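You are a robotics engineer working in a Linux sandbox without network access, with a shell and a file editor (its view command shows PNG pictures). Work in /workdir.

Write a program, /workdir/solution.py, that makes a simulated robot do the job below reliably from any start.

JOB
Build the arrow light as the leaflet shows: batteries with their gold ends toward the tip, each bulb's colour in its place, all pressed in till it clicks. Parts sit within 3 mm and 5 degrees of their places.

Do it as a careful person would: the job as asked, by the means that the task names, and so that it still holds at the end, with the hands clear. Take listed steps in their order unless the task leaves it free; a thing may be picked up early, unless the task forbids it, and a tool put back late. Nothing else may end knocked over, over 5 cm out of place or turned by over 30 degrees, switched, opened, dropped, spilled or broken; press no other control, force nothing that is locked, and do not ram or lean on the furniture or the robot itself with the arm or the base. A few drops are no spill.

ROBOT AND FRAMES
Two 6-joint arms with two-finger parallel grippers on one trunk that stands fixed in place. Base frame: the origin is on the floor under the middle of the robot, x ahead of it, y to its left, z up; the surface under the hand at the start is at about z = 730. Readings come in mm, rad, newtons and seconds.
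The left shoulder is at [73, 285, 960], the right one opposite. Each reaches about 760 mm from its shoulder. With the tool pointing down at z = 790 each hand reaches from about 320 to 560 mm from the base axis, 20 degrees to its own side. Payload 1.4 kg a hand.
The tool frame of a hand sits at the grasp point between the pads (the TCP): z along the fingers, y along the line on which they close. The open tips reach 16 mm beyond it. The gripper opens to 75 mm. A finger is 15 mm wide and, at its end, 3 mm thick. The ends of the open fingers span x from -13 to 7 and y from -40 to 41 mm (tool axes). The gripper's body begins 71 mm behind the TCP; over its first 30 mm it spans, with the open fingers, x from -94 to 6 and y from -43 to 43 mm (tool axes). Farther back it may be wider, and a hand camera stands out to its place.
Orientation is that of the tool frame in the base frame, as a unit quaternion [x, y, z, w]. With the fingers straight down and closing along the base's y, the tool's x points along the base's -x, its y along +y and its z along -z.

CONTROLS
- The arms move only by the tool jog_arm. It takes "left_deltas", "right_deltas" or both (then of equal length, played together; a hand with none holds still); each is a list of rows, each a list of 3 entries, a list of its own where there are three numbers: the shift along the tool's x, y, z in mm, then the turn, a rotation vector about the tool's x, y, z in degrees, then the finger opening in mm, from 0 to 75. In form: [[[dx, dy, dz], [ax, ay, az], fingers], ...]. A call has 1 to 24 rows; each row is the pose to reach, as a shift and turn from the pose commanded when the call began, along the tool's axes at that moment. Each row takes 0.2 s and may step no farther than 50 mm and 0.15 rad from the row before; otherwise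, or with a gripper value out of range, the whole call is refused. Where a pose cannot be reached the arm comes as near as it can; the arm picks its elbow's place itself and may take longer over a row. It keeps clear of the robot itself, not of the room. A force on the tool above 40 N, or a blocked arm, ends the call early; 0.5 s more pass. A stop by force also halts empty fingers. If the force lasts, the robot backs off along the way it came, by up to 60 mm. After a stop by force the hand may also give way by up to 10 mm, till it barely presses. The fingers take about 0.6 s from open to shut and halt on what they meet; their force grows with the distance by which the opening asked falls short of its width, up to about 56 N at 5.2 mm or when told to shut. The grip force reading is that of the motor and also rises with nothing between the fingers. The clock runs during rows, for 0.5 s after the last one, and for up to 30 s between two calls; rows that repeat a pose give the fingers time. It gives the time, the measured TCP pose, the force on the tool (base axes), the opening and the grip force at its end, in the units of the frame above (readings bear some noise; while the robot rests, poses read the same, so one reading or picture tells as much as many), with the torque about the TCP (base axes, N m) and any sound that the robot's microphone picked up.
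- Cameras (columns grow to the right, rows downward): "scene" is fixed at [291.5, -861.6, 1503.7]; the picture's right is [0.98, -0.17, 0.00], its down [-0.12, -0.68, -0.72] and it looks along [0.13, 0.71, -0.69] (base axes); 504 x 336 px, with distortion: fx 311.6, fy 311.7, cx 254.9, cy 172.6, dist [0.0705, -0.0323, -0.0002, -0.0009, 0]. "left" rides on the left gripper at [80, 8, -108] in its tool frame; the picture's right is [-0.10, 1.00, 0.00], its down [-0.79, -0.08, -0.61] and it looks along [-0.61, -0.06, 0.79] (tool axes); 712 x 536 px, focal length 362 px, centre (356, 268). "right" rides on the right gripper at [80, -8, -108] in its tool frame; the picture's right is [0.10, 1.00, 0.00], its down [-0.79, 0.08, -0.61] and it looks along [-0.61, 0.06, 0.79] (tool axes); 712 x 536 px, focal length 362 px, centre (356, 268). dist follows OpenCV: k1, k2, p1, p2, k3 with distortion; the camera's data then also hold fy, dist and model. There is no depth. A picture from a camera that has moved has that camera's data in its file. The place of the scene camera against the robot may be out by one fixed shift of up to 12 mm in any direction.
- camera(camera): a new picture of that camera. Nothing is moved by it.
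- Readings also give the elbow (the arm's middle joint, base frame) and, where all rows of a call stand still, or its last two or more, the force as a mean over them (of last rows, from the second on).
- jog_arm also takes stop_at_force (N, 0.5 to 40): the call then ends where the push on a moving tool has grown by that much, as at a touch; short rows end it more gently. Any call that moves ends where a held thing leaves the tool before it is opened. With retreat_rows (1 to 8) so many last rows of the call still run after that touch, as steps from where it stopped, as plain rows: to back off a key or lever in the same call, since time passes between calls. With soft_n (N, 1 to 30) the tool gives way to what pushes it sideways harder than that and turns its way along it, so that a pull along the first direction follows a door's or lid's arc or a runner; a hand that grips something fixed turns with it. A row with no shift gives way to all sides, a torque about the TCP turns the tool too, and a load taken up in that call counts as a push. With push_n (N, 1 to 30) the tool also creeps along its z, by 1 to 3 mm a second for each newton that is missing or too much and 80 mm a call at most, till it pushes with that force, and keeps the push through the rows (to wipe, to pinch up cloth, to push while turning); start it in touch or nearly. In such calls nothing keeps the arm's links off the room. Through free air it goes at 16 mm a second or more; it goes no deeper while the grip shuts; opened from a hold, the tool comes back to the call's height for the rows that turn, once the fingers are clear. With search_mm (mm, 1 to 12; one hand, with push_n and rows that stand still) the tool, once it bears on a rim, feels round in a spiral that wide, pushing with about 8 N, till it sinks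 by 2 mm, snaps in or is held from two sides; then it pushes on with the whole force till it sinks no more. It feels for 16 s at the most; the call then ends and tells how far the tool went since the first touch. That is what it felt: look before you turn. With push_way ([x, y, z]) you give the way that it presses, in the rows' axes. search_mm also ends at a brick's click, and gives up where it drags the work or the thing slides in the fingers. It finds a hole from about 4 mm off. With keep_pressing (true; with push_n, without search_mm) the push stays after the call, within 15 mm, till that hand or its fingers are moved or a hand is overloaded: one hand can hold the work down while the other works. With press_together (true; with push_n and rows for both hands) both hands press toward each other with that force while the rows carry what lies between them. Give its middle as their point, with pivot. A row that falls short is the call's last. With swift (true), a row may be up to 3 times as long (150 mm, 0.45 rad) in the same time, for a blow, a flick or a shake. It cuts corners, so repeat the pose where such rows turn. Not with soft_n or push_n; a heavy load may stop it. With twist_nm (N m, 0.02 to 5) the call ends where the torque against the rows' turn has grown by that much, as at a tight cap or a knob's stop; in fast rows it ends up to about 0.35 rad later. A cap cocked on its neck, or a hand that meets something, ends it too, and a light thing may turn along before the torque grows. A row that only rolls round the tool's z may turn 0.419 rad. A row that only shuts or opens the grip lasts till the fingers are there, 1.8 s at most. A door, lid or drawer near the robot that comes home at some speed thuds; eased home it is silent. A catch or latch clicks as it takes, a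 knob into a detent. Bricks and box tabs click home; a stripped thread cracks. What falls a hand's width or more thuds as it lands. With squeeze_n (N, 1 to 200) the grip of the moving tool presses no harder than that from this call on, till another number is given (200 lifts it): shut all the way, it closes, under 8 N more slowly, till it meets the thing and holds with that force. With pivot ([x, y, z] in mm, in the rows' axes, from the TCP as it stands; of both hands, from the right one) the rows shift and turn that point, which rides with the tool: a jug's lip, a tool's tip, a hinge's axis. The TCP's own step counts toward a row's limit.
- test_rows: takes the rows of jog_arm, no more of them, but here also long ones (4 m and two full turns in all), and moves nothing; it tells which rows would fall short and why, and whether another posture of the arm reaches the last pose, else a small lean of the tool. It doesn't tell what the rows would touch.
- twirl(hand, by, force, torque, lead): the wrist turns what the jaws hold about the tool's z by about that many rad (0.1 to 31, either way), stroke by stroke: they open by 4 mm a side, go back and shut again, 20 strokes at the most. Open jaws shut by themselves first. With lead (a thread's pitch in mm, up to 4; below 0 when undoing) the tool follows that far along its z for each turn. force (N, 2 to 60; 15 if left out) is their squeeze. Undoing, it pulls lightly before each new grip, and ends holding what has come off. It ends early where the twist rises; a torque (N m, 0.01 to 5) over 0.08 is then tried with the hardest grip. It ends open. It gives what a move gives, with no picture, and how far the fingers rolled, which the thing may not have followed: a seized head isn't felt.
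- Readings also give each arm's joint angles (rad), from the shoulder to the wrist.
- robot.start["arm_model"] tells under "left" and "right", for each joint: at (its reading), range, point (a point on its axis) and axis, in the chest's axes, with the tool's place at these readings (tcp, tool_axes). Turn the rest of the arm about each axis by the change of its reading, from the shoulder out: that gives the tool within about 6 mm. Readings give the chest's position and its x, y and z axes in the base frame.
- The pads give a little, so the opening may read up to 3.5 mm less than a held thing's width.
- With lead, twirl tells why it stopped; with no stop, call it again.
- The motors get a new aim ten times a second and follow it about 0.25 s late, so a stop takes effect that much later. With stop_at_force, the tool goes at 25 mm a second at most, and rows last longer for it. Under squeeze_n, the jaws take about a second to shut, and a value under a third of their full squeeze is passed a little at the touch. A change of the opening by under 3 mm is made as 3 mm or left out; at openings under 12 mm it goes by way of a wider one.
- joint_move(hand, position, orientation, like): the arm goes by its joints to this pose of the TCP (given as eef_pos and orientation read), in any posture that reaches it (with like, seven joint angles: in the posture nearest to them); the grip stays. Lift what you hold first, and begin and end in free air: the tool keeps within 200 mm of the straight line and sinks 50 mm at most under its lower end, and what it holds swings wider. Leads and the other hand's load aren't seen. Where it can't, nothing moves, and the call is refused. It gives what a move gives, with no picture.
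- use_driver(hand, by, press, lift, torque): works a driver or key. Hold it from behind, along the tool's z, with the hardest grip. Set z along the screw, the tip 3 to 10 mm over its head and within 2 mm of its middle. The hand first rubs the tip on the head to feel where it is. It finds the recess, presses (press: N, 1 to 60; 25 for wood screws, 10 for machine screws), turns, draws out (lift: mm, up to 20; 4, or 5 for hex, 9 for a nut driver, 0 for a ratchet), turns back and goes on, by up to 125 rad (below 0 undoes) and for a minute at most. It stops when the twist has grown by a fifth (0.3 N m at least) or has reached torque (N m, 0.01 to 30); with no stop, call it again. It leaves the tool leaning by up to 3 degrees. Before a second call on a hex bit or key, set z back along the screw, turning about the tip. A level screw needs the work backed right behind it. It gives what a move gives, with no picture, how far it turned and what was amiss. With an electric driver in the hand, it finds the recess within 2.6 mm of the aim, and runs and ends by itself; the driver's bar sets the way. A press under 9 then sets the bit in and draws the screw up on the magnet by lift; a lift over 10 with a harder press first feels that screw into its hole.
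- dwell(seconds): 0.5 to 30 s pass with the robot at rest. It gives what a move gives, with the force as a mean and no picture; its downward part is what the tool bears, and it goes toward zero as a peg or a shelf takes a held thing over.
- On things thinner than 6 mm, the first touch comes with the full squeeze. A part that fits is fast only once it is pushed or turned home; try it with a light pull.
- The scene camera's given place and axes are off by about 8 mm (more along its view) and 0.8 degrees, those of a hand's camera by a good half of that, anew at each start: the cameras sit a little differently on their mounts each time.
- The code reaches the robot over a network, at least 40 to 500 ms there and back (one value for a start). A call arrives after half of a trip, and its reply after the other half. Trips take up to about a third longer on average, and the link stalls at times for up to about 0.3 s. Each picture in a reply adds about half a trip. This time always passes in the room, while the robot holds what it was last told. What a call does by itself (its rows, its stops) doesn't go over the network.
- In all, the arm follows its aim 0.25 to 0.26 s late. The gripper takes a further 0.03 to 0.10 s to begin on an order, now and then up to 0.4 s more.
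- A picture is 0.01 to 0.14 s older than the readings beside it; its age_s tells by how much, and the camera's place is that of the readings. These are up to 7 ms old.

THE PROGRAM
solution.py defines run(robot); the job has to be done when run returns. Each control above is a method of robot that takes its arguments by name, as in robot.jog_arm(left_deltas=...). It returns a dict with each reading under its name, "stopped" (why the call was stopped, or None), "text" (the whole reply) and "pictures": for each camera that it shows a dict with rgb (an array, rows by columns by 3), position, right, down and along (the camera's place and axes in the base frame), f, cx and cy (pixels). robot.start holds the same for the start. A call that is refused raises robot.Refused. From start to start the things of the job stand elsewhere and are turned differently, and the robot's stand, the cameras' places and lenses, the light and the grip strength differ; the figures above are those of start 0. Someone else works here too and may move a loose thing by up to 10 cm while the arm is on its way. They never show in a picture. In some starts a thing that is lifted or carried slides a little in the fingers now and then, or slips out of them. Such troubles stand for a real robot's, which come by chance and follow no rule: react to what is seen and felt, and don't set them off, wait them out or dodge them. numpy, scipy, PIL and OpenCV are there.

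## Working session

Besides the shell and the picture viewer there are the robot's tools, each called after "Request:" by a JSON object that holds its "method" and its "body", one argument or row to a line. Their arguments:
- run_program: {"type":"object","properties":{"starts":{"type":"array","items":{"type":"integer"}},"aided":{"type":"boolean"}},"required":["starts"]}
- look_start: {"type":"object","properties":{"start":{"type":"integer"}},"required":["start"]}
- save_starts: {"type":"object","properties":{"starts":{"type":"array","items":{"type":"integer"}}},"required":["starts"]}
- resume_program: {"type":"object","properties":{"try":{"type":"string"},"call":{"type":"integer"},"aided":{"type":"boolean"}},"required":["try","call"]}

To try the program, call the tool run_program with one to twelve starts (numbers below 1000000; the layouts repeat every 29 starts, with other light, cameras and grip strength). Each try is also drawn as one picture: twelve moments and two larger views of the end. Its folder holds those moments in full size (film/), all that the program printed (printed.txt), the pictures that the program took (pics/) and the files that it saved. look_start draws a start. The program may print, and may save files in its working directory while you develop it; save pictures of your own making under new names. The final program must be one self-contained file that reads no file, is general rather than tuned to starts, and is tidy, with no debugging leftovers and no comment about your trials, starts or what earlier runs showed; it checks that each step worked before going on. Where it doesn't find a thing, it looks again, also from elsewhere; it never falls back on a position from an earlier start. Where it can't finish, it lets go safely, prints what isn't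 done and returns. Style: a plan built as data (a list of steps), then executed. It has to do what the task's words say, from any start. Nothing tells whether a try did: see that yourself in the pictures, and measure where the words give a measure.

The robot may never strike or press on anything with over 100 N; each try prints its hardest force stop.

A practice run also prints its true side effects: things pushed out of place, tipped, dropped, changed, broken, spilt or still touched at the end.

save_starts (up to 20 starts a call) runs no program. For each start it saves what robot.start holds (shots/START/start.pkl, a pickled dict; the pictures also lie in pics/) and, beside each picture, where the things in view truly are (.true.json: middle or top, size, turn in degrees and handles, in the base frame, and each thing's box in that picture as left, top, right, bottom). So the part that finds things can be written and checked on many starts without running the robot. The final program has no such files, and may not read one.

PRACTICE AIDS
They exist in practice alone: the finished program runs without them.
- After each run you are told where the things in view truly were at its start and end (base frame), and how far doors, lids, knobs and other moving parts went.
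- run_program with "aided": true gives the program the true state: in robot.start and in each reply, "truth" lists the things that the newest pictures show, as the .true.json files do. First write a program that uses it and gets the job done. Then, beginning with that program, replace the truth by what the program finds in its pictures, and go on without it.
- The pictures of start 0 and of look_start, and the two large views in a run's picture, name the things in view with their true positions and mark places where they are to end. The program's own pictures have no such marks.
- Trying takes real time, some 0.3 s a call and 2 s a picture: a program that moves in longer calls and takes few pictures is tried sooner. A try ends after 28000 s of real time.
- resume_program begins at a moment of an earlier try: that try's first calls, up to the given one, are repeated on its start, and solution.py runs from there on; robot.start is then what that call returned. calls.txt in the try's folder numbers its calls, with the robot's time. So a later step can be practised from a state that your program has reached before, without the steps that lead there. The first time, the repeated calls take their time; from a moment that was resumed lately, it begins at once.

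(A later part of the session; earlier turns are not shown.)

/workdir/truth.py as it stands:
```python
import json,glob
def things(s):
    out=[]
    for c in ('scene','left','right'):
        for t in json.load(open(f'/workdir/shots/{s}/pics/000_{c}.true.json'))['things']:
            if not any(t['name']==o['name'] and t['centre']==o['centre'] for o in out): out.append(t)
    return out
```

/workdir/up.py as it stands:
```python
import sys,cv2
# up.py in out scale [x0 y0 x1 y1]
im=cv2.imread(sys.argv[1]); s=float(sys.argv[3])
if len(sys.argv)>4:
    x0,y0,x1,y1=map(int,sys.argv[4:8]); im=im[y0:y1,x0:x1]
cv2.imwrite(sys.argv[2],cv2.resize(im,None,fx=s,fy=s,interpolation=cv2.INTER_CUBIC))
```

```bash
cd /workdir; python3 - <<'E'
from truth import *
import pickle,numpy as np
for s in range(29):
    T=things(s)
    print(s,' '.join(f"{t['name'][0]}({t['centre'][0]:.0f},{t['centre'][1]:.0f},{t['centre'][2]:.0f}|{t['yaw']:.0f},{t['tilt']})" for t in T if 'push-in' in t['name']), [ (t['centre'],t['yaw']) for t in T if 'bulb board' in t['name']])
keys=set()
for s in range(29):
    for t in things(s): keys|=set(t)
print(keys)
E
python3 - <<'E'
import cv2,numpy as np
ims=[cv2.imread(f'/workdir/shots/{i}/pics/000_left.png') for i in (7,12,16,28)]
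cv2.imwrite(f'/workdir/v/a.png',np.vstack([np.hstack(ims[i:i+2]) for i in range(0,len(ims),2)]))
E
```

```text
0 r(502,-550,743|-61,95) y(435,-253,752|-40,90) b(371,-494,741|141,75) r(344,-481,741|77,75) y(379,-301,741|-150,75) b(604,-397,750|-24,75) r(580,-155,741|61,74) y(503,-250,750|63,75) b(513,-441,750|43,75) []
1 r(620,-474,750|-77,75) y(343,-487,741|-25,75) b(637,-412,741|-49,75) r(480,-334,762|-88,0) y(393,-426,743|-148,96) b(597,-322,750|112,75) r(478,-279,762|-88,0) y(526,-443,750|-85,75) b(596,-254,750|-99,75) [([509.0, -360.0, 741.0], -88.0)]
2 r(496,-540,741|-158,74) y(475,-140,743|59,95) b(391,-143,741|-18,75) r(638,-222,744|-60,66) y(603,-324,750|130,75) b(384,-262,743|-128,93) r(457,-456,741|-121,75) y(631,-112,741|-73,74) b(430,-350,762|-90,0) [([510.0, -295.0, 741.0], -90.0)]
3 r(662,-420,750|-81,70) y(387,-276,741|34,75) b(532,-378,762|-90,0) r(632,-310,750|116,75) y(653,-163,750|-165,75) b(428,-431,741|-149,75) r(425,-165,741|114,75) y(550,-523,741|153,74) b(412,-359,741|173,75) []
4 r(347,-499,741|-130,75) y(430,-285,762|-90,0) b(468,-588,741|-127,75) r(485,-271,750|-31,75) y(430,-395,762|-90,0) b(574,-311,750|176,75) r(595,-488,750|153,75) y(578,-372,752|180,96) b(581,-430,750|141,75) []
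5 r(605,-291,750|-102,75) y(375,-246,743|151,90) b(363,-472,741|180,75) r(609,-453,750|146,75) y(389,-349,743|-110,97) b(474,-207,750|127,75) r(482,-263,762|-90,0) y(657,-228,741|20,75) b(579,-351,750|132,75) [([510.0, -345.0, 741.0], -90.0)]
6 r(608,-289,750|-168,75) y(471,-539,750|-139,70) b(415,-581,741|-74,75) r(420,-212,743|35,90) y(599,-417,750|-2,75) b(334,-384,741|21,74) r(710,-457,741|72,74) y(359,-454,741|178,75) b(581,-483,750|110,75) []
7 r(424,-334,741|-81,75) y(472,35,741|71,75) b(485,-229,762|-89,0) r(484,-119,762|-89,0) y(593,-113,750|-155,75) b(399,-111,750|118,69) r(591,-209,750|-61,75) y(387,-40,743|-129,95) b(585,-271,750|151,75) [([512.0, -146.0, 741.0], -89.0)]
8 r(603,-392,750|150,75) y(598,-504,750|-175,75) b(496,-261,750|-12,75) r(592,-337,750|-51,75) y(474,-547,744|-148,97) b(416,-234,743|61,90) r(657,-280,741|-7,75) y(386,-323,741|60,75) b(348,-383,741|-87,75) []
9 r(430,-455,762|-90,0) y(534,-163,743|54,90) b(364,-194,741|-169,74) r(635,-374,741|-59,75) y(576,-519,741|-150,75) b(585,-252,750|42,75) r(397,-378,750|108,75) y(589,-301,750|145,75) b(490,-501,743|-37,96) []
10 r(565,-472,750|-127,75) y(553,-526,750|176,75) b(639,-501,750|-110,75) r(532,-368,762|-90,0) y(419,-248,741|179,75) b(480,-340,762|-90,0) r(515,-272,750|19,75) y(633,-577,741|-62,75) b(648,-250,750|-10,75) [([560.0, -395.0, 741.0], -90.0)]
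11 r(499,-569,741|110,75) y(632,-159,741|-9,75) b(532,-428,762|-90,0) r(495,-117,741|-63,74) y(641,-357,750|-110,75) b(441,-353,743|-58,96) r(506,-190,744|159,94) y(417,-406,741|94,75) b(586,-279,750|114,75) [([560.0, -345.0, 741.0], -90.0)]
12 r(592,-168,750|111,75) y(377,-150,741|-149,75) b(543,-56,741|33,75) r(533,-397,744|-16,98) y(469,-369,750|32,75) b(430,-190,762|-90,0) r(487,-109,750|96,75) y(388,-88,743|136,96) b(400,-274,750|155,75) []
13 r(430,-505,762|-90,0) y(430,-285,762|-90,0) b(593,-471,750|-10,75) r(695,-357,741|-164,75) y(582,-365,750|-32,75) b(367,-368,741|154,75) r(482,-313,762|-90,0) y(442,-576,741|-61,75) b(430,-450,762|-90,0) [([510.0, -395.0, 741.0], -90.0)]
14 r(438,-447,741|-113,75) y(521,-155,750|-47,75) b(554,-375,752|167,96) r(701,-353,741|-24,75) y(722,-217,743|174,91) b(448,-269,750|154,70) r(418,-99,741|-30,75) y(643,-450,743|-30,97) b(480,-350,762|-90,0) []
15 r(635,-371,743|30,90) y(402,-202,750|124,75) b(519,-420,750|24,75) r(482,-318,762|-90,0) y(590,-476,750|-108,75) b(611,-240,750|-71,75) r(541,-173,741|104,75) y(367,-339,741|-147,74) b(472,-136,741|-131,75) [([510.0, -345.0, 741.0], -90.0)]
16 r(501,-229,750|-27,75) y(550,-214,750|-83,75) b(364,-509,741|-116,75) r(485,-501,743|3,96) y(596,-472,750|110,75) b(597,-403,750|-64,75) r(603,-260,750|93,75) y(355,-279,741|121,75) b(383,-198,743|162,96) []
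17 r(447,-403,743|-133,96) y(565,-462,741|53,75) b(598,-151,750|-143,75) r(481,-220,762|-91,0) y(597,-237,752|-157,96) b(632,-365,745|1,81) r(558,-284,751|149,84) y(324,-195,741|-22,74) b(371,-288,741|-153,75) []
18 r(460,-491,741|34,74) y(431,-148,750|78,75) b(372,-330,743|-151,96) r(359,-255,741|121,75) y(637,-375,741|-113,75) b(356,-229,741|155,75) r(518,-100,741|-53,74) y(339,-356,741|-28,75) b(606,-260,750|-126,75) []
19 r(605,-263,750|-151,75) y(380,-405,741|-177,75) b(619,-364,750|-6,75) y(513,-416,750|99,75) b(368,-165,741|-28,74) r(482,-263,762|-90,0) y(510,-476,750|-101,75) b(508,-554,741|-135,75) [([510.0, -345.0, 741.0], -90.0)]
20 r(430,-405,762|-90,0) y(452,-101,741|47,75) b(555,-375,750|-10,75) r(499,-166,750|-132,75) y(686,-441,741|148,74) b(519,-437,750|-117,70) r(574,-131,743|42,90) y(572,-449,743|-132,96) b(430,-350,762|-90,0) [([510.0, -295.0, 741.0], -90.0)]
21 r(556,-504,743|-53,96) y(540,-204,750|-29,75) b(732,-430,741|-139,74) r(429,-365,741|-149,75) y(647,-296,750|-14,75) b(480,-290,762|-90,0) r(440,-509,741|-94,75) y(651,-129,743|-164,90) b(480,-400,762|-90,0) []
22 r(483,-512,741|-106,75) y(526,-188,743|87,90) b(482,-432,762|-93,0) r(592,-326,750|145,75) y(428,-142,741|-61,74) b(622,-156,741|47,75) r(628,-426,743|107,97) y(615,-371,750|11,75) b(431,-402,762|-93,0) []
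23 r(430,-355,762|-90,0) y(472,-117,750|43,75) b(377,-200,741|131,75) r(333,-151,741|39,74) y(600,-249,750|95,75) b(438,-438,741|-44,75) r(580,-159,750|102,75) y(622,-58,741|21,74) b(584,-321,750|-180,75) []
24 r(606,-576,741|5,75) y(386,-554,741|147,75) b(544,-221,741|29,75) r(482,-368,762|-90,0) y(301,-387,741|114,74) b(466,-281,750|-138,75) r(509,-523,750|102,75) y(569,-374,750|133,75) b(590,-324,750|-179,75) []
25 r(441,-599,743|-125,96) y(463,-315,750|-102,75) b(321,-507,741|-1,75) r(482,-418,762|-90,0) y(580,-401,750|104,75) b(389,-333,743|-123,96) r(651,-396,741|-37,75) y(585,-515,750|66,75) b(578,-572,752|144,96) []
26 r(365,-408,741|138,75) y(449,-121,741|28,75) b(482,-378,762|-90,0) r(482,-268,762|-90,0) y(353,-244,741|132,75) b(605,-223,750|-66,75) r(595,-280,750|-64,75) y(382,-324,743|-129,94) b(501,-167,750|-167,75) [([510.0, -295.0, 741.0], -90.0)]
27 r(497,-470,741|-56,75) y(559,-238,750|-72,75) b(482,-378,762|-90,0) r(605,-182,750|-109,75) y(430,-295,762|-90,0) b(421,-456,741|-139,75) r(499,-162,750|-109,75) y(598,-412,750|120,75) b(591,-327,750|47,75) [([510.0, -295.0, 741.0], -90.0)]
28 r(550,-383,750|7,75) y(428,-122,741|53,75) b(497,-442,750|-111,75) r(653,-282,741|4,75) y(430,-295,762|-90,0) b(474,-124,741|51,74) r(372,-231,741|110,75) y(482,-323,762|-90,0) b(585,-224,750|-102,75) []
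{'name', 'size', 'yaw', 'tilt', 'box', 'centre', 'foot_top_z'}
```

View /workdir/v/a.png

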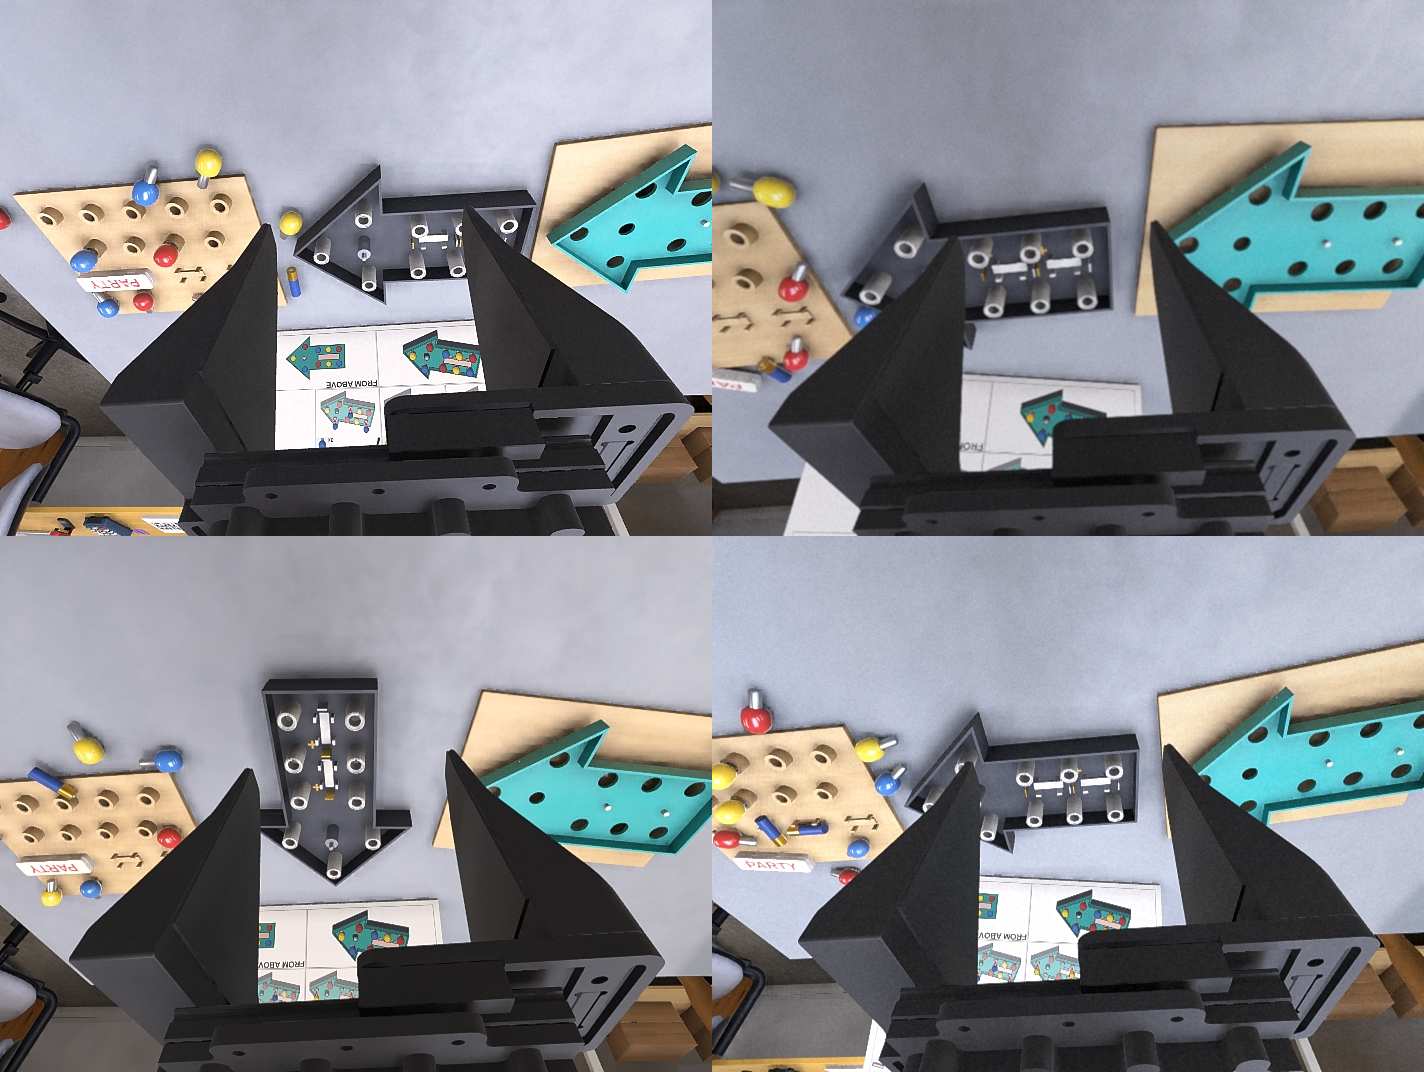

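Request:
{"method": "look_start", "body": {
  "start": 13
}}

```text
clock: 0.0
left_eef_pos: [273.6, 18.2, 951.9]
left_orientation: [0.008, 1.0, -0.001, 0.009]
left_ft_force: [0.1, 0.3, -0.5]
left_wrist_torque: [-0.01, 0.0, 0.01]
left_gripper_width: 75.0
left_grip_force: 0.1
left_joint angles: [0.836, 0.417, 0.0, 1.426, 1.285, 1.583, 0.82]
left_elbow: [145.0, 206.0, 1201.0]
right_eef_pos: [297.5, -297.4, 949.9]
right_orientation: [-0.005, 1.0, 0.003, 0.006]
right_ft_force: [-0.4, -0.3, -0.4]
right_wrist_torque: [-0.01, 0.02, 0.01]
right_gripper_width: 75.0
right_grip_force: 0.0
right_joint angles: [0.009, 0.033, 0.0, 1.909, 1.187, 1.566, -0.003]
right_elbow: [88.9, -300.0, 1223.9]
chest position: [-0.0, -0.2, 960.1]
chest axes: [[1.0, -0.0004, 0.0], [0.0004, 1.0, 0.0], [0.0, 0.0, 1.0]]
pictures: runs/003_start13/pics/000_scene.png, runs/003_start13/pics/000_right.png, runs/003_start13/pics/000_left.png
```

```bash
cd /workdir; cat > solution.py <<'E'
import numpy as np, time, os
from scipy.spatial.transform import Rotation as Rot
def down(yaw=0,pitch=0):
    return Rot.from_euler('z',yaw,degrees=True)*Rot.from_euler('y',180-pitch,degrees=True)
def run(robot):
    print(os.getcwd(), [a for a in dir(robot) if not a.startswith('_')])
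    print(robot.start.keys())
    r=robot.jog_arm(left_deltas=[[[0,0,-20],[0,0,0],75]])
    print(r['text'], list(r['pictures']), r.keys())
    print(robot.test_rows(left_deltas=[[[0,0,-20],[0,0,0],75],[[-900,0,-20],[0,0,0],75]]))
    for p,R in [([500,60,950],down(0,30)),([560,60,900],down(0,40)),([580,130,950],down(0,40)),([580,-40,950],down(0,40)),([600,0,870],down(0,40))]:
        try:
            r=robot.joint_move(hand='left',position=p,orientation=R.as_quat().tolist())
            print(r['text'])
        except robot.Refused as e: print('refused',e)
        r=robot.camera(camera='left'); print(r['text'], list(r.keys()))
E
```

```text
(no output)
```

Request:
{"method": "run_program", "body": {
  "starts": [28],
  "aided": true
}}

```text
start 28: the program ran to its end; ended at 6 s after 12 calls; force stops 0; side effects: none; picture: runs/004_start28/film.png
truly, at the start (base frame, mm): arrow light case middle [500.0, 30.0, 754.0], turned -90.0 degrees; teal arrow face middle [491.0, 353.0, 760.0], turned -83.0 degrees; white party plaque middle [604.0, -364.0, 746.0], turned 81.0 degrees; black switch knob middle [388.0, 469.0, 749.0], turned -83.0 degrees; blue and gold battery middle [542.0, -326.0, 746.0], turned -1.0 degrees; blue and gold battery middle [540.0, -270.0, 750.0], turned -90.0 degrees; red push-in bulb middle [550.0, -383.0, 750.0], turned 7.0 degrees; yellow push-in bulb middle [428.0, -122.0, 741.0], turned 53.0 degrees; blue push-in bulb middle [497.0, -442.0, 750.0], turned -111.0 degrees; red push-in bulb middle [653.0, -282.0, 741.0], turned 4.0 degrees; yellow push-in bulb middle [430.0, -295.0, 762.0], turned -90.0 degrees; blue push-in bulb middle [474.0, -124.0, 741.0], turned 51.0 degrees; red push-in bulb middle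 [372.0, -231.0, 741.0], turned 110.0 degrees; yellow push-in bulb middle [482.0, -323.0, 762.0], turned -90.0 degrees; blue push-in bulb middle [585.0, -224.0, 750.0], turned -102.0 degrees; arrow face board middle [491.0, 356.0, 740.0], turned -83.0 degrees
truly, at the end (base frame, mm): arrow light case middle [500.0, 30.0, 754.0], turned -90.0 degrees; teal arrow face middle [491.0, 353.0, 760.0], turned -83.0 degrees; white party plaque middle [604.0, -364.0, 746.0], turned 81.0 degrees; black switch knob middle [388.0, 469.0, 749.0], turned -83.0 degrees; blue and gold battery middle [542.0, -326.0, 746.0], turned -1.0 degrees; blue and gold battery middle [540.0, -270.0, 750.0], turned -90.0 degrees; red push-in bulb middle [550.0, -383.0, 750.0], turned 7.0 degrees; yellow push-in bulb middle [428.0, -122.0, 741.0], turned 53.0 degrees; blue push-in bulb middle [497.0, -442.0, 750.0], turned -111.0 degrees; red push-in bulb middle [653.0, -282.0, 741.0], turned 4.0 degrees; yellow push-in bulb middle [430.0, -295.0, 762.0], turned -90.0 degrees; blue push-in bulb middle [474.0, -124.0, 741.0], turned 51.0 degrees; red push-in bulb middle [372.0, -231.0, 741.0], turned 110.0 degrees; yellow push-in bulb middle [482.0, -323.0, 762.0], turned -90.0 degrees; blue push-in bulb middle [585.0, -224.0, 750.0], turned -102.0 degrees; arrow light leaflet middle [791.0, -6.0, 863.0], turned -100.0 degrees
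'stopped', 'text', 'taken', 'truth', 'pictures']
clock: 3.0
left_eef_pos: [547.1, 58.2, 903.1]
left_orientation: [0.0, 0.948, -0.004, 0.32]
left_ft_force: [0.0, 0.0, 0.4]
left_wrist_torque: [-0.03, 0.07, 0.01]
left_gripper_width: 74.9
left_grip_force: 0.0
left_joint angles: [0.518, 0.723, 0.0, 1.227, 0.607, 1.869, 0.428]
left_elbow: [229.0, 204.0, 1158.1]
right_eef_pos: [299.6, -554.1, 950.0]
right_orientation: [0.007, 1.0, -0.01, 0.005]
right_ft_force: [0.7, 0.7, 0.5]
right_wrist_torque: [0.04, 0.01, -0.01]
right_gripper_width: 74.9
right_grip_force: 0.1
right_joint angles: [-0.73, 0.407, 0.0, 1.452, 1.264, 1.578, -0.716]
right_elbow: [153.0, -382.9, 1202.2]
chest position: [-0.1, 0.1, 960.1]
chest axes: [[1.0, 0.0, -0.0001], [0.0, 1.0, 0.0], [0.0001, 0.0, 1.0]]
taken ['stopped', 'text', 'taken', 'truth', 'pictures']
clock: 4.0
left_eef_pos: [582.9, 139.3, 925.8]
left_orientation: [-0.021, 0.943, 0.019, 0.332]
left_ft_force: [0.3, 1.7, -0.9]
left_wrist_torque: [-0.16, 0.01, -0.01]
left_gripper_width: 74.9
left_grip_force: 0.0
left_joint angles: [0.354, 0.691, 0.0, 1.203, 0.616, 1.838, 0.311]
left_elbow: [237.1, 234.9, 1163.1]
right_eef_pos: [299.6, -554.1, 950.0]
right_orientation: [0.007, 1.0, -0.01, 0.005]
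right_ft_force: [-1.5, 0.0, 0.4]
right_wrist_torque: [0.0, 0.03, 0.02]
right_gripper_width: 74.9
right_grip_force: 0.1
right_joint angles: [-0.73, 0.407, 0.0, 1.452, 1.264, 1.578, -0.716]
right_elbow: [153.0, -382.9, 1202.2]
chest position: [-0.2, 0.2, 960.1]
chest axes: [[1.0, 0.0, 0.0], [0.0, 1.0, -0.0001], [0.0, 0.0001, 1.0]]
taken ['stopped', 'text', 'taken', 'truth', 'pictures']
refused it found no way there; nothing moved
taken ['stopped', 'text', 'taken', 'truth', 'pictures']
clock: 5.6
left_eef_pos: [592.0, -8.3, 865.7]
left_orientation: [0.021, 0.943, -0.008, 0.331]
left_ft_force: [-3.7, 3.0, -0.5]
left_wrist_torque: [-0.01, -0.02, -0.05]
left_gripper_width: 74.9
left_grip_force: 0.1
left_joint angles: [0.583, 1.141, 0.0, 0.613, 0.784, 1.895, 0.436]
left_elbow: [277.0, 157.0, 1070.1]
right_eef_pos: [299.5, -554.2, 950.0]
right_orientation: [0.007, 1.0, -0.01, 0.005]
right_ft_force: [0.7, -0.8, -0.2]
right_wrist_torque: [0.0, -0.06, -0.01]
right_gripper_width: 74.9
right_grip_force: 0.1
right_joint angles: [-0.73, 0.407, 0.0, 1.452, 1.264, 1.578, -0.716]
right_elbow: [153.0, -382.9, 1202.2]
chest position: [-0.2, 0.1, 960.1]
chest axes: [[1.0, 0.0, 0.0], [0.0, 1.0, 0.0], [0.0, 0.0, 1.0]]
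taken ['stopped', 'text', 'taken', 'truth', 'pictures']
```

```bash
cd /workdir; ls -R runs/004_start28 | head -50; head -c 3500 runs/004_start28/printed.txt; cat runs/004_start28/calls.txt
```

```text
runs/004_start28:
calls.txt
film
film.png
pics
printed.txt
solution.py

runs/004_start28/film:
00_0s.png
01_0s.png
02_0s.png
03_6s.png
04_6s.png
05_6s.png
06_6s.png
07_6s.png
08_6s.png
09_6s.png
10_6s.png
11_6s.png

runs/004_start28/pics:
000_left.json
000_left.png
000_right.json
000_right.png
000_scene.json
000_scene.png
004_left.json
004_left.png
006_left.json
006_left.png
008_left.json
008_left.png
010_left.json
010_left.png
013_left.json
013_left.png
/workdir/runs/004_start28 ['Refused', 'start']
dict_keys(['stopped', 'text', 'clock', 'left_eef_pos', 'left_orientation', 'left_ft_force', 'left_wrist_torque', 'left_gripper_width', 'left_grip_force', 'left_joint angles', 'left_elbow', 'right_eef_pos', 'right_orientation', 'right_ft_force', 'right_wrist_torque', 'right_gripper_width', 'right_grip_force', 'right_joint angles', 'right_elbow', 'chest position', 'chest axes', 'truth', 'pictures', 'arm_model'])
clock: 0.8
left_eef_pos: [313.7, 118.0, 1004.9]
left_orientation: [0.006, 1.0, -0.01, 0.008]
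left_ft_force: [-1.6, 0.7, -1.1]
left_wrist_torque: [0.0, -0.05, 0.01]
left_gripper_width: 74.9
left_grip_force: 0.1
left_joint angles: [0.545, 0.281, 0.0, 1.403, 1.433, 1.56, 0.534]
left_elbow: [140.0, 252.1, 1214.0]
right_eef_pos: [299.6, -554.1, 950.0]
right_orientation: [0.007, 1.0, -0.01, 0.005]
right_ft_force: [0.6, -0.5, 0.0]
right_wrist_torque: [0.01, 0.0, -0.04]
right_gripper_width: 74.9
right_grip_force: 0.0
right_joint angles: [-0.73, 0.407, 0.0, 1.452, 1.264, 1.578, -0.716]
right_elbow: [153.0, -382.9, 1202.2]
left joints allow a turn about the tool's z of: [2.793, -1.571]
chest position: [-0.2, 0.1, 960.1]
chest axes: [[1.0, 0.0, 0.0], [0.0, 1.0, 0.0], [0.0, 0.0, 1.0]] [] dict_keys(['stopped', 'text', 'clock', 'left_eef_pos', 'left_orientation', 'left_ft_force', 'left_wrist_torque', 'left_gripper_width', 'left_grip_force', 'left_joint angles', 'left_elbow', 'right_eef_pos', 'right_orientation', 'right_ft_force', 'right_wrist_torque', 'right_gripper_width', 'right_grip_force', 'right_joint angles', 'right_elbow', "left joints allow a turn about the tool's z of", 'chest position', 'chest axes', 'truth', 'pictures'])
{'stopped': None, 'text': 'left hand would fall short: row 1, 2 (row 1: joint 4 at its end (1 is at the shoulder); short by 4.0 mm and 0.0 rad; no clear posture reaches the last pose from here)', 'left hand would fall short': 'row 1, 2 (row 1: joint 4 at its end (1 is at the shoulder); short by 4.0 mm and 0.0 rad; no clear posture reaches the last pose from here)', 'truth': [{'name': 'arrow light case', 'centre': [500.0, 30.0, 754.0], 'size': [285.0, 200.0, 48.0], 'yaw': -90.0, 'tilt': 0, 'foot_top_z': [730.0, 778.0]}, {'name': 'teal arrow face', 'centre': [491.0, 353.0, 760.0], 'size': [285.0, 200.0, 18.0], 'yaw': -83.0, 'tilt': 0, 'foot_top_z': [751.0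, 769.0]}, {'name': 'white party plaque', 'centre': [604.0, -364.0, 746.0], 'size': [104.0, 28.0, 14.0], 'yaw': 81.0, 'tilt': 0, 'foot_top_z': [739.0, 753.0]}, {'name': 'black switch knob', 'centre': [388.0, 469.0, 749.0], 'size': [22.0, 22.0, 20.0], 'yaw': -83.0, 'tilt': 0, 'foot_top_z': [739.0, 759.0]}, {'name': 'blue and gold battery', 'centre': [542.0, -326.0, 746.0], 'size': [50.0, 14.0, 14.0], 'yaw': -1.0, 'tilt': 0, 'foot_top_z': [739.0, 753.0]}, {'name': 'blue and gold battery', 'centre': [540.0, -270.0, 750.0], 'size': [50.0, 14.0, 14.0], 'yaw': -90.0, 'tilt': 0, 'foot_top_z': [743.0, 757.0]}, {'name': 'red push-in bulb', 'centre': [550.0, -383.0, 750.0], 'size': [26.0, 26.0, 47.0], 'yaw': 7.0, 'tilt': 75, 'foot_top_z': [729.0, 771.0]}, {'name': 'yellow push-in bulb', 'centre': [428.0, -122.0, 741.0], 'size': [26.0, 26.0, 47.0], 'yaw': 53.0, 'tilt': 75, 'foot_top_z': [720.0, 762.0]}, {'name': 'blue push-in bulb', 'centre': [497.0, -442.0, 750.0], 'size': [26.0, 26.0, 47.0], 'yaw': -111.0, 'tilt': 75, 'foot_top_z': [729.0, 771.0]}, {'name': 'red push-in bulb', 'centre': [653.0, -282.0, 741.0], 'size': [26.0, 26.0, 1 0.8 s jog_arm
2 0.9 s test_rows
3 1.9 s joint_move
4 2.0 s camera
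5 3.0 s joint_move
6 3.1 s camera
7 4.0 s joint_move
8 4.1 s camera
9 4.3 s camera
10 5.6 s joint_move
11 5.8 s camera
```

```bash
cd /workdir; python3 up.py runs/004_start28/pics/008_left.png v/a.png 2; python3 up.py runs/004_start28/pics/013_left.png v/b.png 2; cat runs/004_start28/pics/013_left.json
```

```text
{"position": [465.1, 3.7, 905.3], "right": [0.109, 0.9924, 0.0568], "down": [0.214, -0.0791, 0.9737], "along": [0.9708, -0.094, -0.2209], "f": 361.8, "cx": 356.0, "cy": 268.0, "age_s": 0.035}
```

View /workdir/v/a.png

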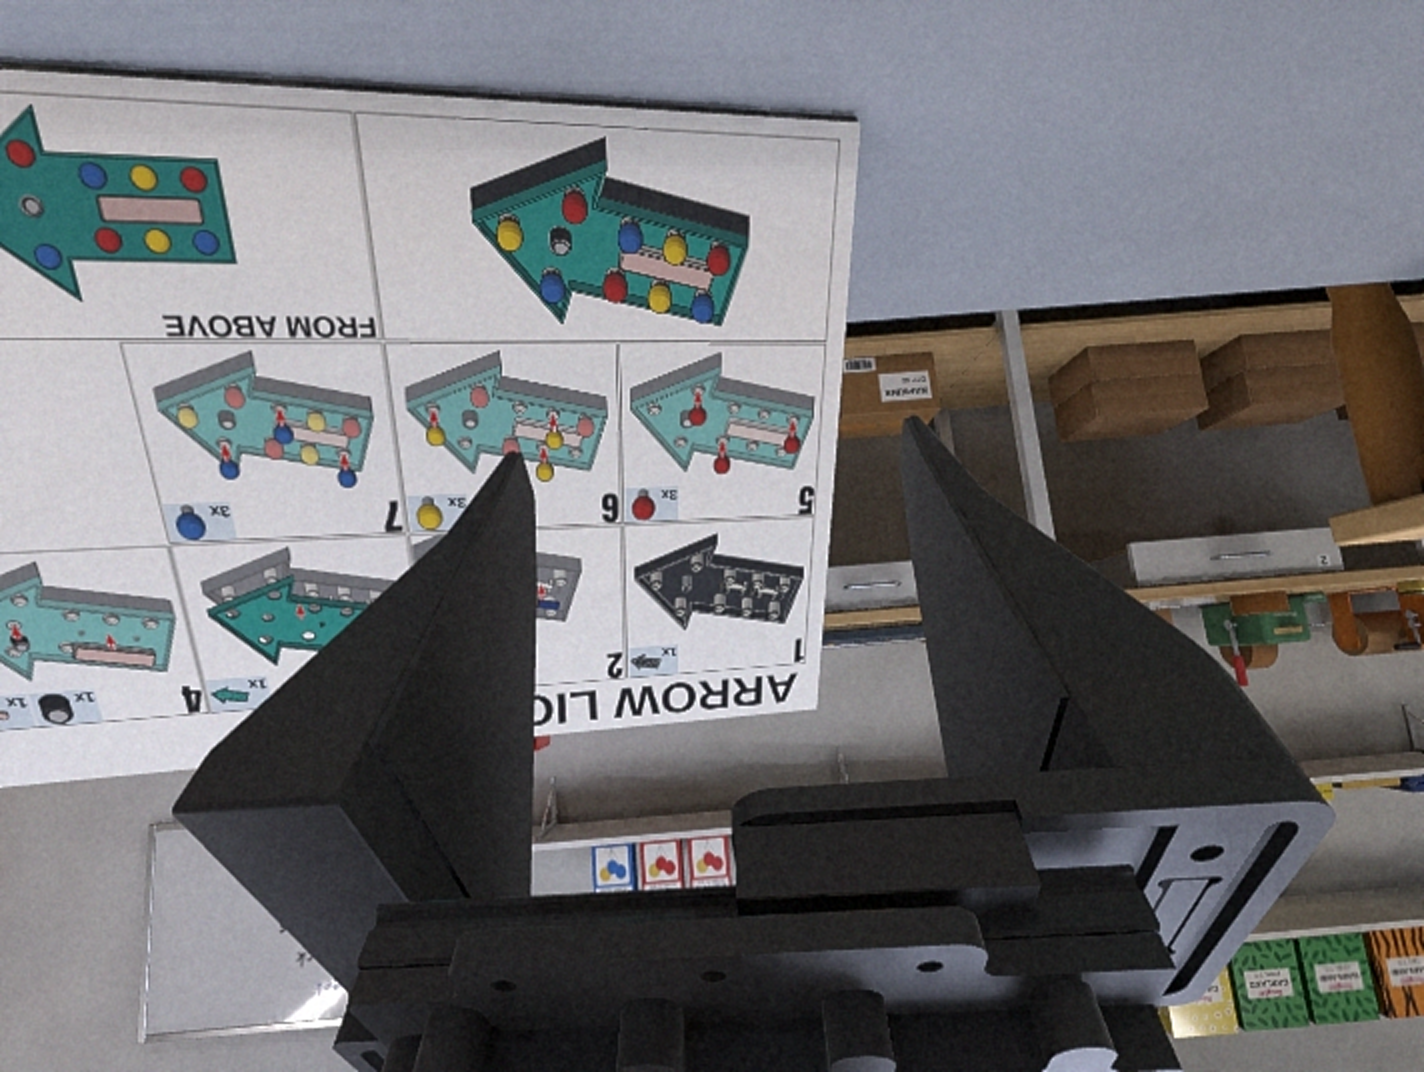

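```bash
cd /workdir; python3 - <<'E'
import cv2,numpy as np
im=cv2.imread('runs/004_start28/pics/013_left.png')[::-1,::-1]
cv2.imwrite('v/b.png',cv2.resize(im[130:536,60:680],None,fx=2.4,fy=2.4,interpolation=cv2.INTER_CUBIC))
ims=[cv2.resize(cv2.imread(f'shots/{i}/pics/000_left.png')[310:470,255:500][::-1,::-1],None,fx=1.2,fy=1.2,interpolation=cv2.INTER_CUBIC) for i in range(29)]
ims.append(ims[0]*0)
cv2.imwrite('v/a.png',np.vstack([np.hstack(ims[i:i+5]) for i in range(0,30,5)]))
E
```

```text
(no output)
```

View /workdir/v/b.png

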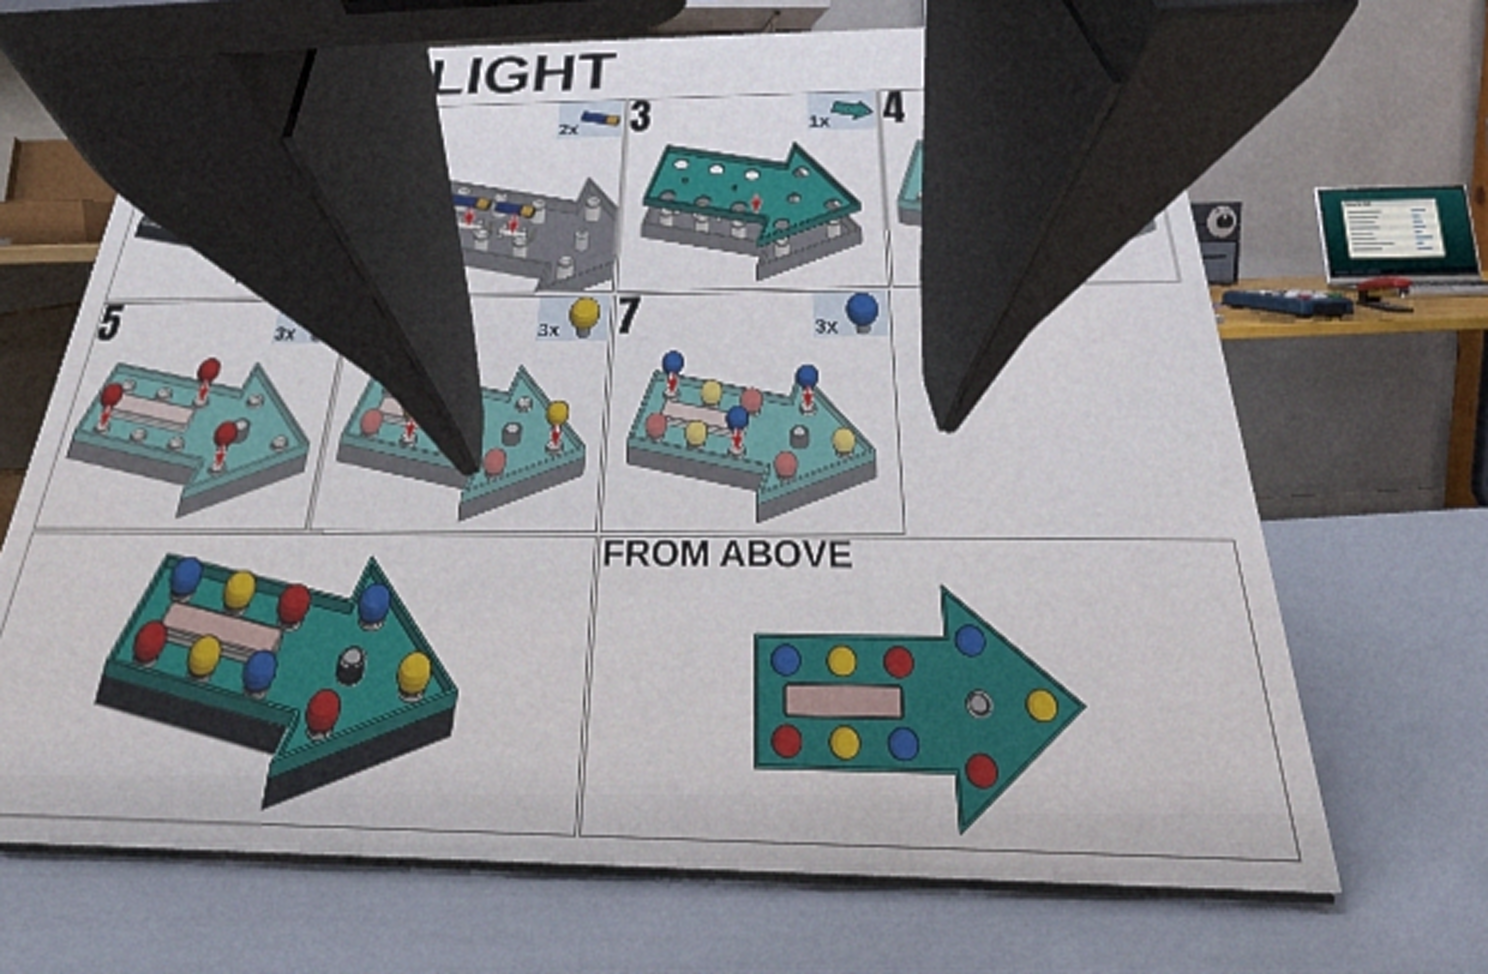

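View /workdir/v/a.png

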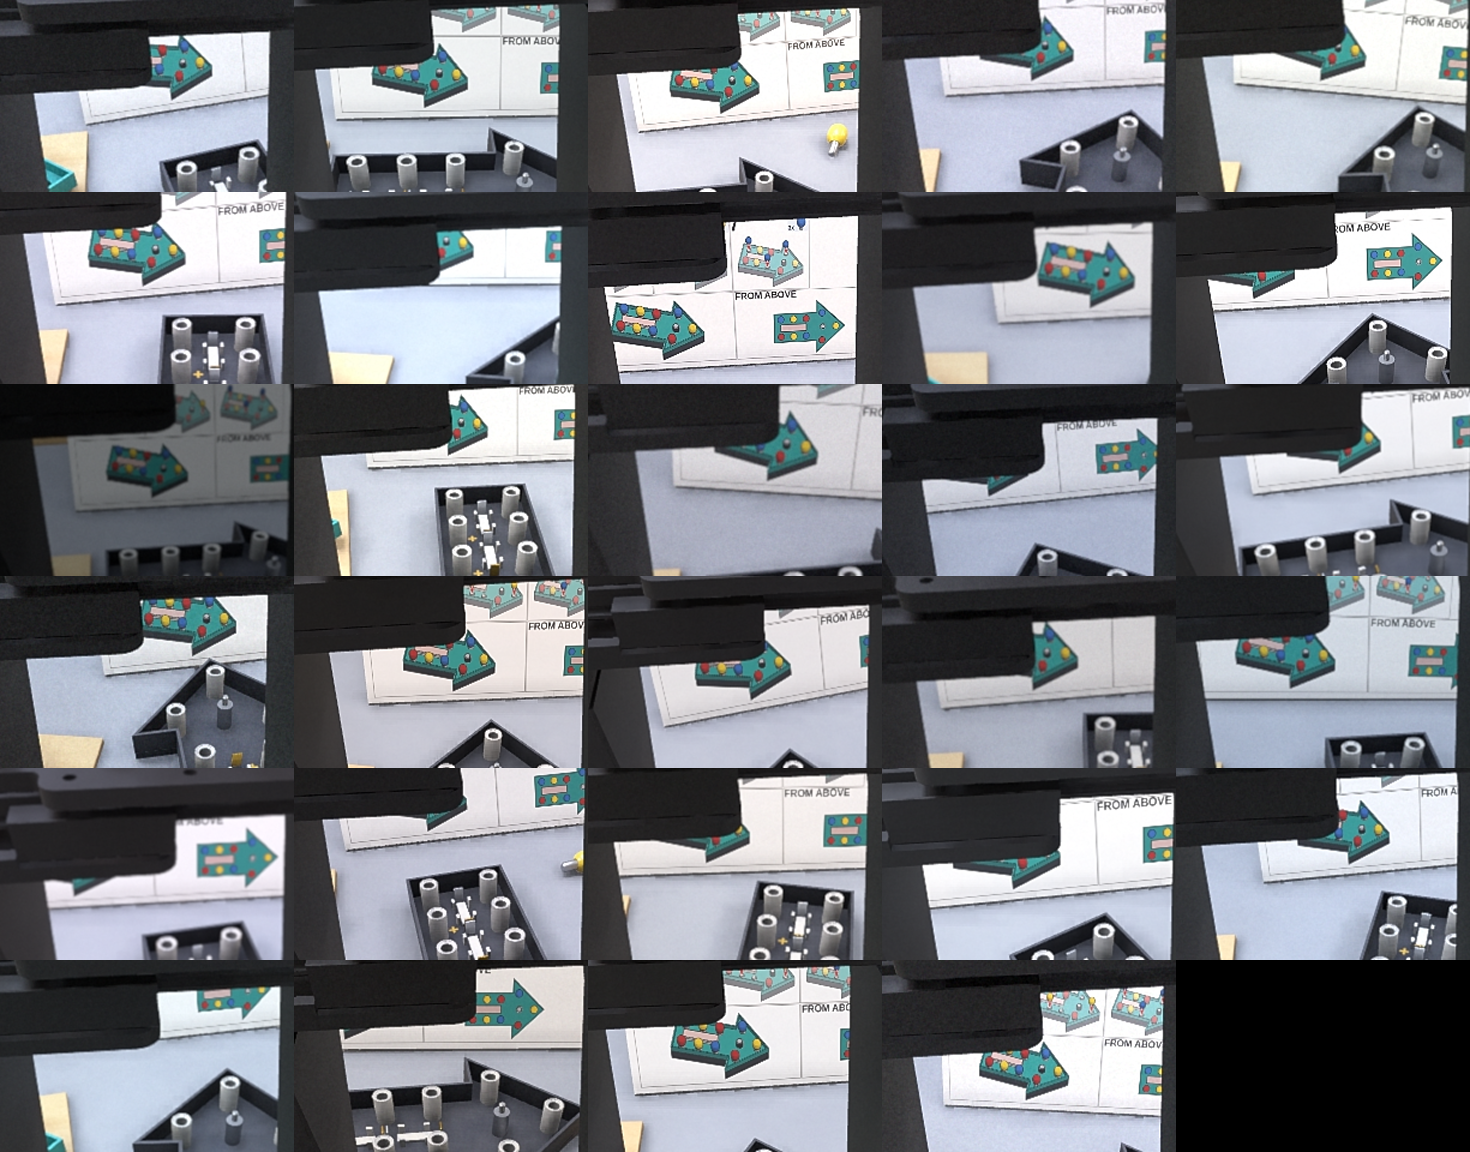

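```bash
cd /workdir; python3 - <<'E'
import pickle,numpy as np
from scipy.spatial.transform import Rotation as Rot
np.set_printoptions(precision=3,suppress=True,linewidth=160)
def zero(m):
    # bring the model to q=0
    P=np.array(m['point'],float);A=np.array(m['axis'],float);tcp=np.array(m['tcp']);R=np.array(m['tool_axes']).T
    for i in range(7):
        if i==2: continue
        a=A[i]/np.linalg.norm(A[i]);Q=Rot.from_rotvec(-a*m['at'][i]).as_matrix();p=P[i].copy()
        P[i+1:]=(P[i+1:]-p)@Q.T+p;A[i+1:]=A[i+1:]@Q.T;tcp=Q@(tcp-p)+p;R=Q@R
    return P,A,tcp,R
for h in ('left','right'):
    Z=[zero(pickle.load(open(f'shots/{s}/start.pkl','rb'))['arm_model'][h]) for s in range(29)]
    for k in range(4): print(h,k,np.mean([z[k] for z in Z],0).round(4).tolist(),np.std([z[k] for z in Z],0).max())
E
```

```text
left 0 [[60.0, 300.0, -40.9], [80.0053, 299.978, -0.0], [80.0053, 299.978, -0.0], [79.9924, 299.9807, 263.9908], [19.9871, 299.9744, 508.9894], [-19.5255, 299.9983, 582.9937], [19.9786, 264.7115, 582.9866]] 0.07243126584811503
left 1 [[0.0, 0.0, -1.0], [-0.0, 1.0, 0.0], [0.0, 0.0, 0.0], [-0.0, 1.0, -0.0], [-0.0, 1.0, -0.0], [-1.0, -0.0, -0.0], [-0.0, 1.0, -0.0]] 9.015447355402208e-05
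left 2 [63.9775, 133.7075, 582.992] 0.07064863865122634
left 3 [[1.0, -0.0, 0.0], [0.0, 0.0, -1.0], [0.0, 1.0, 0.0]] 0.00012054883230517659
right 0 [[60.0, -300.0, -40.9], [79.9951, -299.9795, -0.0], [79.9951, -299.9795, -0.0], [79.9981, -299.9776, 264.001], [19.9937, -299.9784, 509.0126], [-19.4928, -300.0048, 583.012], [19.9905, -264.7038, 583.0134]] 0.07658399732902069
right 1 [[0.0, 0.0, 1.0], [-0.0, 1.0, 0.0], [0.0, 0.0, 0.0], [-0.0, 1.0, -0.0], [-0.0, 1.0, 0.0], [1.0, 0.0, 0.0], [-0.0, 1.0, 0.0]] 9.667983425469237e-05
right 2 [63.9869, -133.7048, 583.0082] 0.08945845213780677
right 3 [[1.0, 0.0, -0.0], [0.0, 0.0, 1.0], [0.0, -1.0, 0.0]] 0.0001368314950065978
```

```bash
cd /workdir; mkdir -p src; cat > src/kin.py <<'E'
import numpy as np, cv2
from scipy.spatial.transform import Rotation as Rot

def rotm(v):
    return cv2.Rodrigues(np.asarray(v, float).reshape(3, 1))[0]
def rotv(R):
    return Rot.from_matrix(R).as_rotvec()
def pose(R=np.eye(3), p=(0, 0, 0)):
    T = np.eye(4); T[:3, :3] = R; T[:3, 3] = p
    return T
def inv(T):
    return pose(T[:3, :3].T, -T[:3, :3].T @ T[:3, 3])
def rx(d): return rotm([np.radians(d), 0, 0])
def ry(d): return rotm([0, np.radians(d), 0])
def rz(d): return rotm([0, 0, np.radians(d)])
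def down(yaw=0, lean=0, roll=0):
    return rz(yaw) @ ry(180 - lean) @ rx(roll)
SIDE = {'left': 1, 'right': -1}
LIM = np.array([[-2.583, 3.019], [-1.536, 2.059], [0.035, 3.054], [-1.536, 1.536], [0.035, 3.107], [-2.059, 2.059]])
def chain(hand):
    s = SIDE[hand]
    P = np.array([[60, 300 * s, 919], [80, 300 * s, 960], [80, 300 * s, 1224], [20, 300 * s, 1469], [20, 300 * s, 1543], [20, 300 * s, 1543.]])
    A = np.array([[0, 0, -s], [0, 1, 0], [0, 1, 0], [0, 1, 0], [-s, 0, 0], [0, 1, 0.]])
    T = pose(np.array([[1, 0, 0], [0, 0, -s], [0, s, 0.]]), [64, 300 * s - 166.3 * s, 1543])
    return P, A, T
def fk(hand, q, jac=False):
    P, A, T0 = chain(hand)
    T = np.eye(4); ps = []; axs = []
    for p, a, v in zip(P, A, q):
        ps.append(T[:3, :3] @ p + T[:3, 3]); axs.append(T[:3, :3] @ a)
        R = rotm(a * v); T = T @ pose(R, p - R @ p)
    T = T @ T0
    if jac:
        axs = np.array(axs)
        return T, np.vstack([np.cross(axs, T[:3, 3] - np.array(ps)).T, axs.T])
    return T
def ik(hand, T):
    s = SIDE[hand]; R = T[:3, :3]
    w = T[:3, 3] - R @ [44, 0, 166.3] - [60, 300 * s, 960]
    az = np.arctan2(w[1], w[0]); Rl = rotm([0, 0, -az]) @ R
    z = Rl[:, 2]
    q5 = np.arccos(np.clip(-s * z[1], -1, 1)); pitch = np.arctan2(z[0], z[2]) % (2 * np.pi)
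    r = np.hypot(w[0], w[1]) - 20 - 74 * np.sin(pitch); h = w[2] - 74 * np.cos(pitch)
    l1, l2 = 264., np.hypot(60, 245); d = np.hypot(r, h)
    c = (d * d - l1 * l1 - l2 * l2) / (2 * l1 * l2)
    if abs(c) > 1: return None
    e = np.arccos(c)
    q2 = np.arctan2(r, h) - np.arctan2(l2 * np.sin(e), l1 + l2 * np.cos(e)); q3 = e + np.arctan2(60, 245)
    q = np.array([-s * az, q2, q3, pitch - q2 - q3, q5, 0])
    M = fk(hand, q)[:3, :3].T @ R
    q[5] = -s * np.arctan2(M[1, 0], M[0, 0])
    return q
E
python3 - <<'E'
import sys; sys.path.insert(0,'/workdir/src')
from kin import *
import pickle
np.set_printoptions(precision=4,suppress=True,linewidth=160)
for s in (0,5,8):
  d=pickle.load(open(f'/workdir/shots/{s}/start.pkl','rb'))
  for h in SIDE:
    q=np.delete(d[h+'_joint angles'],2);T=fk(h,q)
    T2=pose(Rot.from_quat(d[h+'_orientation']).as_matrix(),d[h+'_eef_pos'])
    print(T[:3,3]-T2[:3,3],rotv(T[:3,:3].T@T2[:3,:3]),ik(h,T)-q)
E
cat > src/dev.py <<'E'
import pickle
class Log:
    """Development wrapper that records every call."""
    def __init__(s, robot):
        s.r = robot; s.start = robot.start; s.Refused = robot.Refused; s.log = [('start', {}, s.strip(robot.start))]; s.notes = []
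    def strip(s, r):
        r = dict(r); r['pictures'] = {c: dict(p, rgb=cv2.imencode('.png', np.ascontiguousarray(p['rgb']))[1]) for c, p in r.get('pictures', {}).items()}
        return r
    def __getattr__(s, n):
        def f(**k):
            r = getattr(s.r, n)(**k); s.log.append((n, k, s.strip(r))); return r
        return f
    def note(s, **k):
        s.log.append(('note', k, {}))
    def save(s):
        pickle.dump(s.log, open('log.pkl', 'wb'))
E
cat > exp1.py <<'E'
def run(robot):
    robot=Log(robot); rng=np.random.default_rng(0)
    for h,c in (('right',[380,-250,860]),('left',[380,200,880])):
        C=pose(down(0,0),c)
        robot.joint_move(hand=h,position=c,orientation=Rot.from_matrix(C[:3,:3]).as_quat().tolist()); robot.note(h=h,C=C)
        robot.dwell(seconds=1); robot.note(h=h,C=C)
        def go(T,hold=1):
            nonlocal C
            D=inv(C)@T; p=D[:3,3]; v=rotv(D[:3,:3]); n=int(max(1,np.ceil(max(np.linalg.norm(p)/40,np.linalg.norm(v)/.13))))
            rows=[[(p*(i+1)/n).tolist(),np.degrees(v*(i+1)/n).tolist(),75] for i in range(n)]
            rows+=[rows[-1]]*hold
            r=robot.jog_arm(**{h+'_deltas':rows}); C=T; robot.note(h=h,C=C)
            if r['stopped']: print(r['stopped'])
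        q0=ik(h,C)
        for j in range(6):
            q=q0.copy()
            for st in [.01]*8+[-.01]*10+[.002]*6:
                q[j]+=st*(0.5 if j<3 else 1.5); go(fk(h,q))
            if h=='left' and j==1: break
        for i in range(40):
            go(pose(down(rng.uniform(-60,60),rng.uniform(0,30),rng.uniform(-15,15)),c+rng.uniform(-1,1,3)*[90,90,40]),hold=i%3)
            if i%8==0: robot.dwell(seconds=2); robot.note(h=h,C=C)
    robot.save()
E
cat src/kin.py src/dev.py exp1.py > solution.py
```

```text
[ 0.0453  0.0623 -0.2764] [0.0018 0.0002 0.0001] [ 0.  0. -0. -0.  0.  0.]
[ 0.6433 -0.3571 -0.3288] [-0.0011  0.0003 -0.001 ] [-0. -0.  0.  0.  0. -0.]
[ 0.0198 -0.2514  0.2153] [-0.0015 -0.      0.0002] [-0.  0. -0.  0.  0. -0.]
[0.5172 0.0518 0.1546] [-0.001   0.0014  0.0001] [-0.  0. -0.  0.  0. -0.]
[-0.5589  0.4281 -0.0221] [ 0.0018 -0.0011 -0.0002] [-0. -0. -0.  0.  0. -0.]
[0.5933 0.1204 0.1082] [-0.0007  0.0025  0.0017] [ 0.  0. -0.  0.  0.  0.]
```

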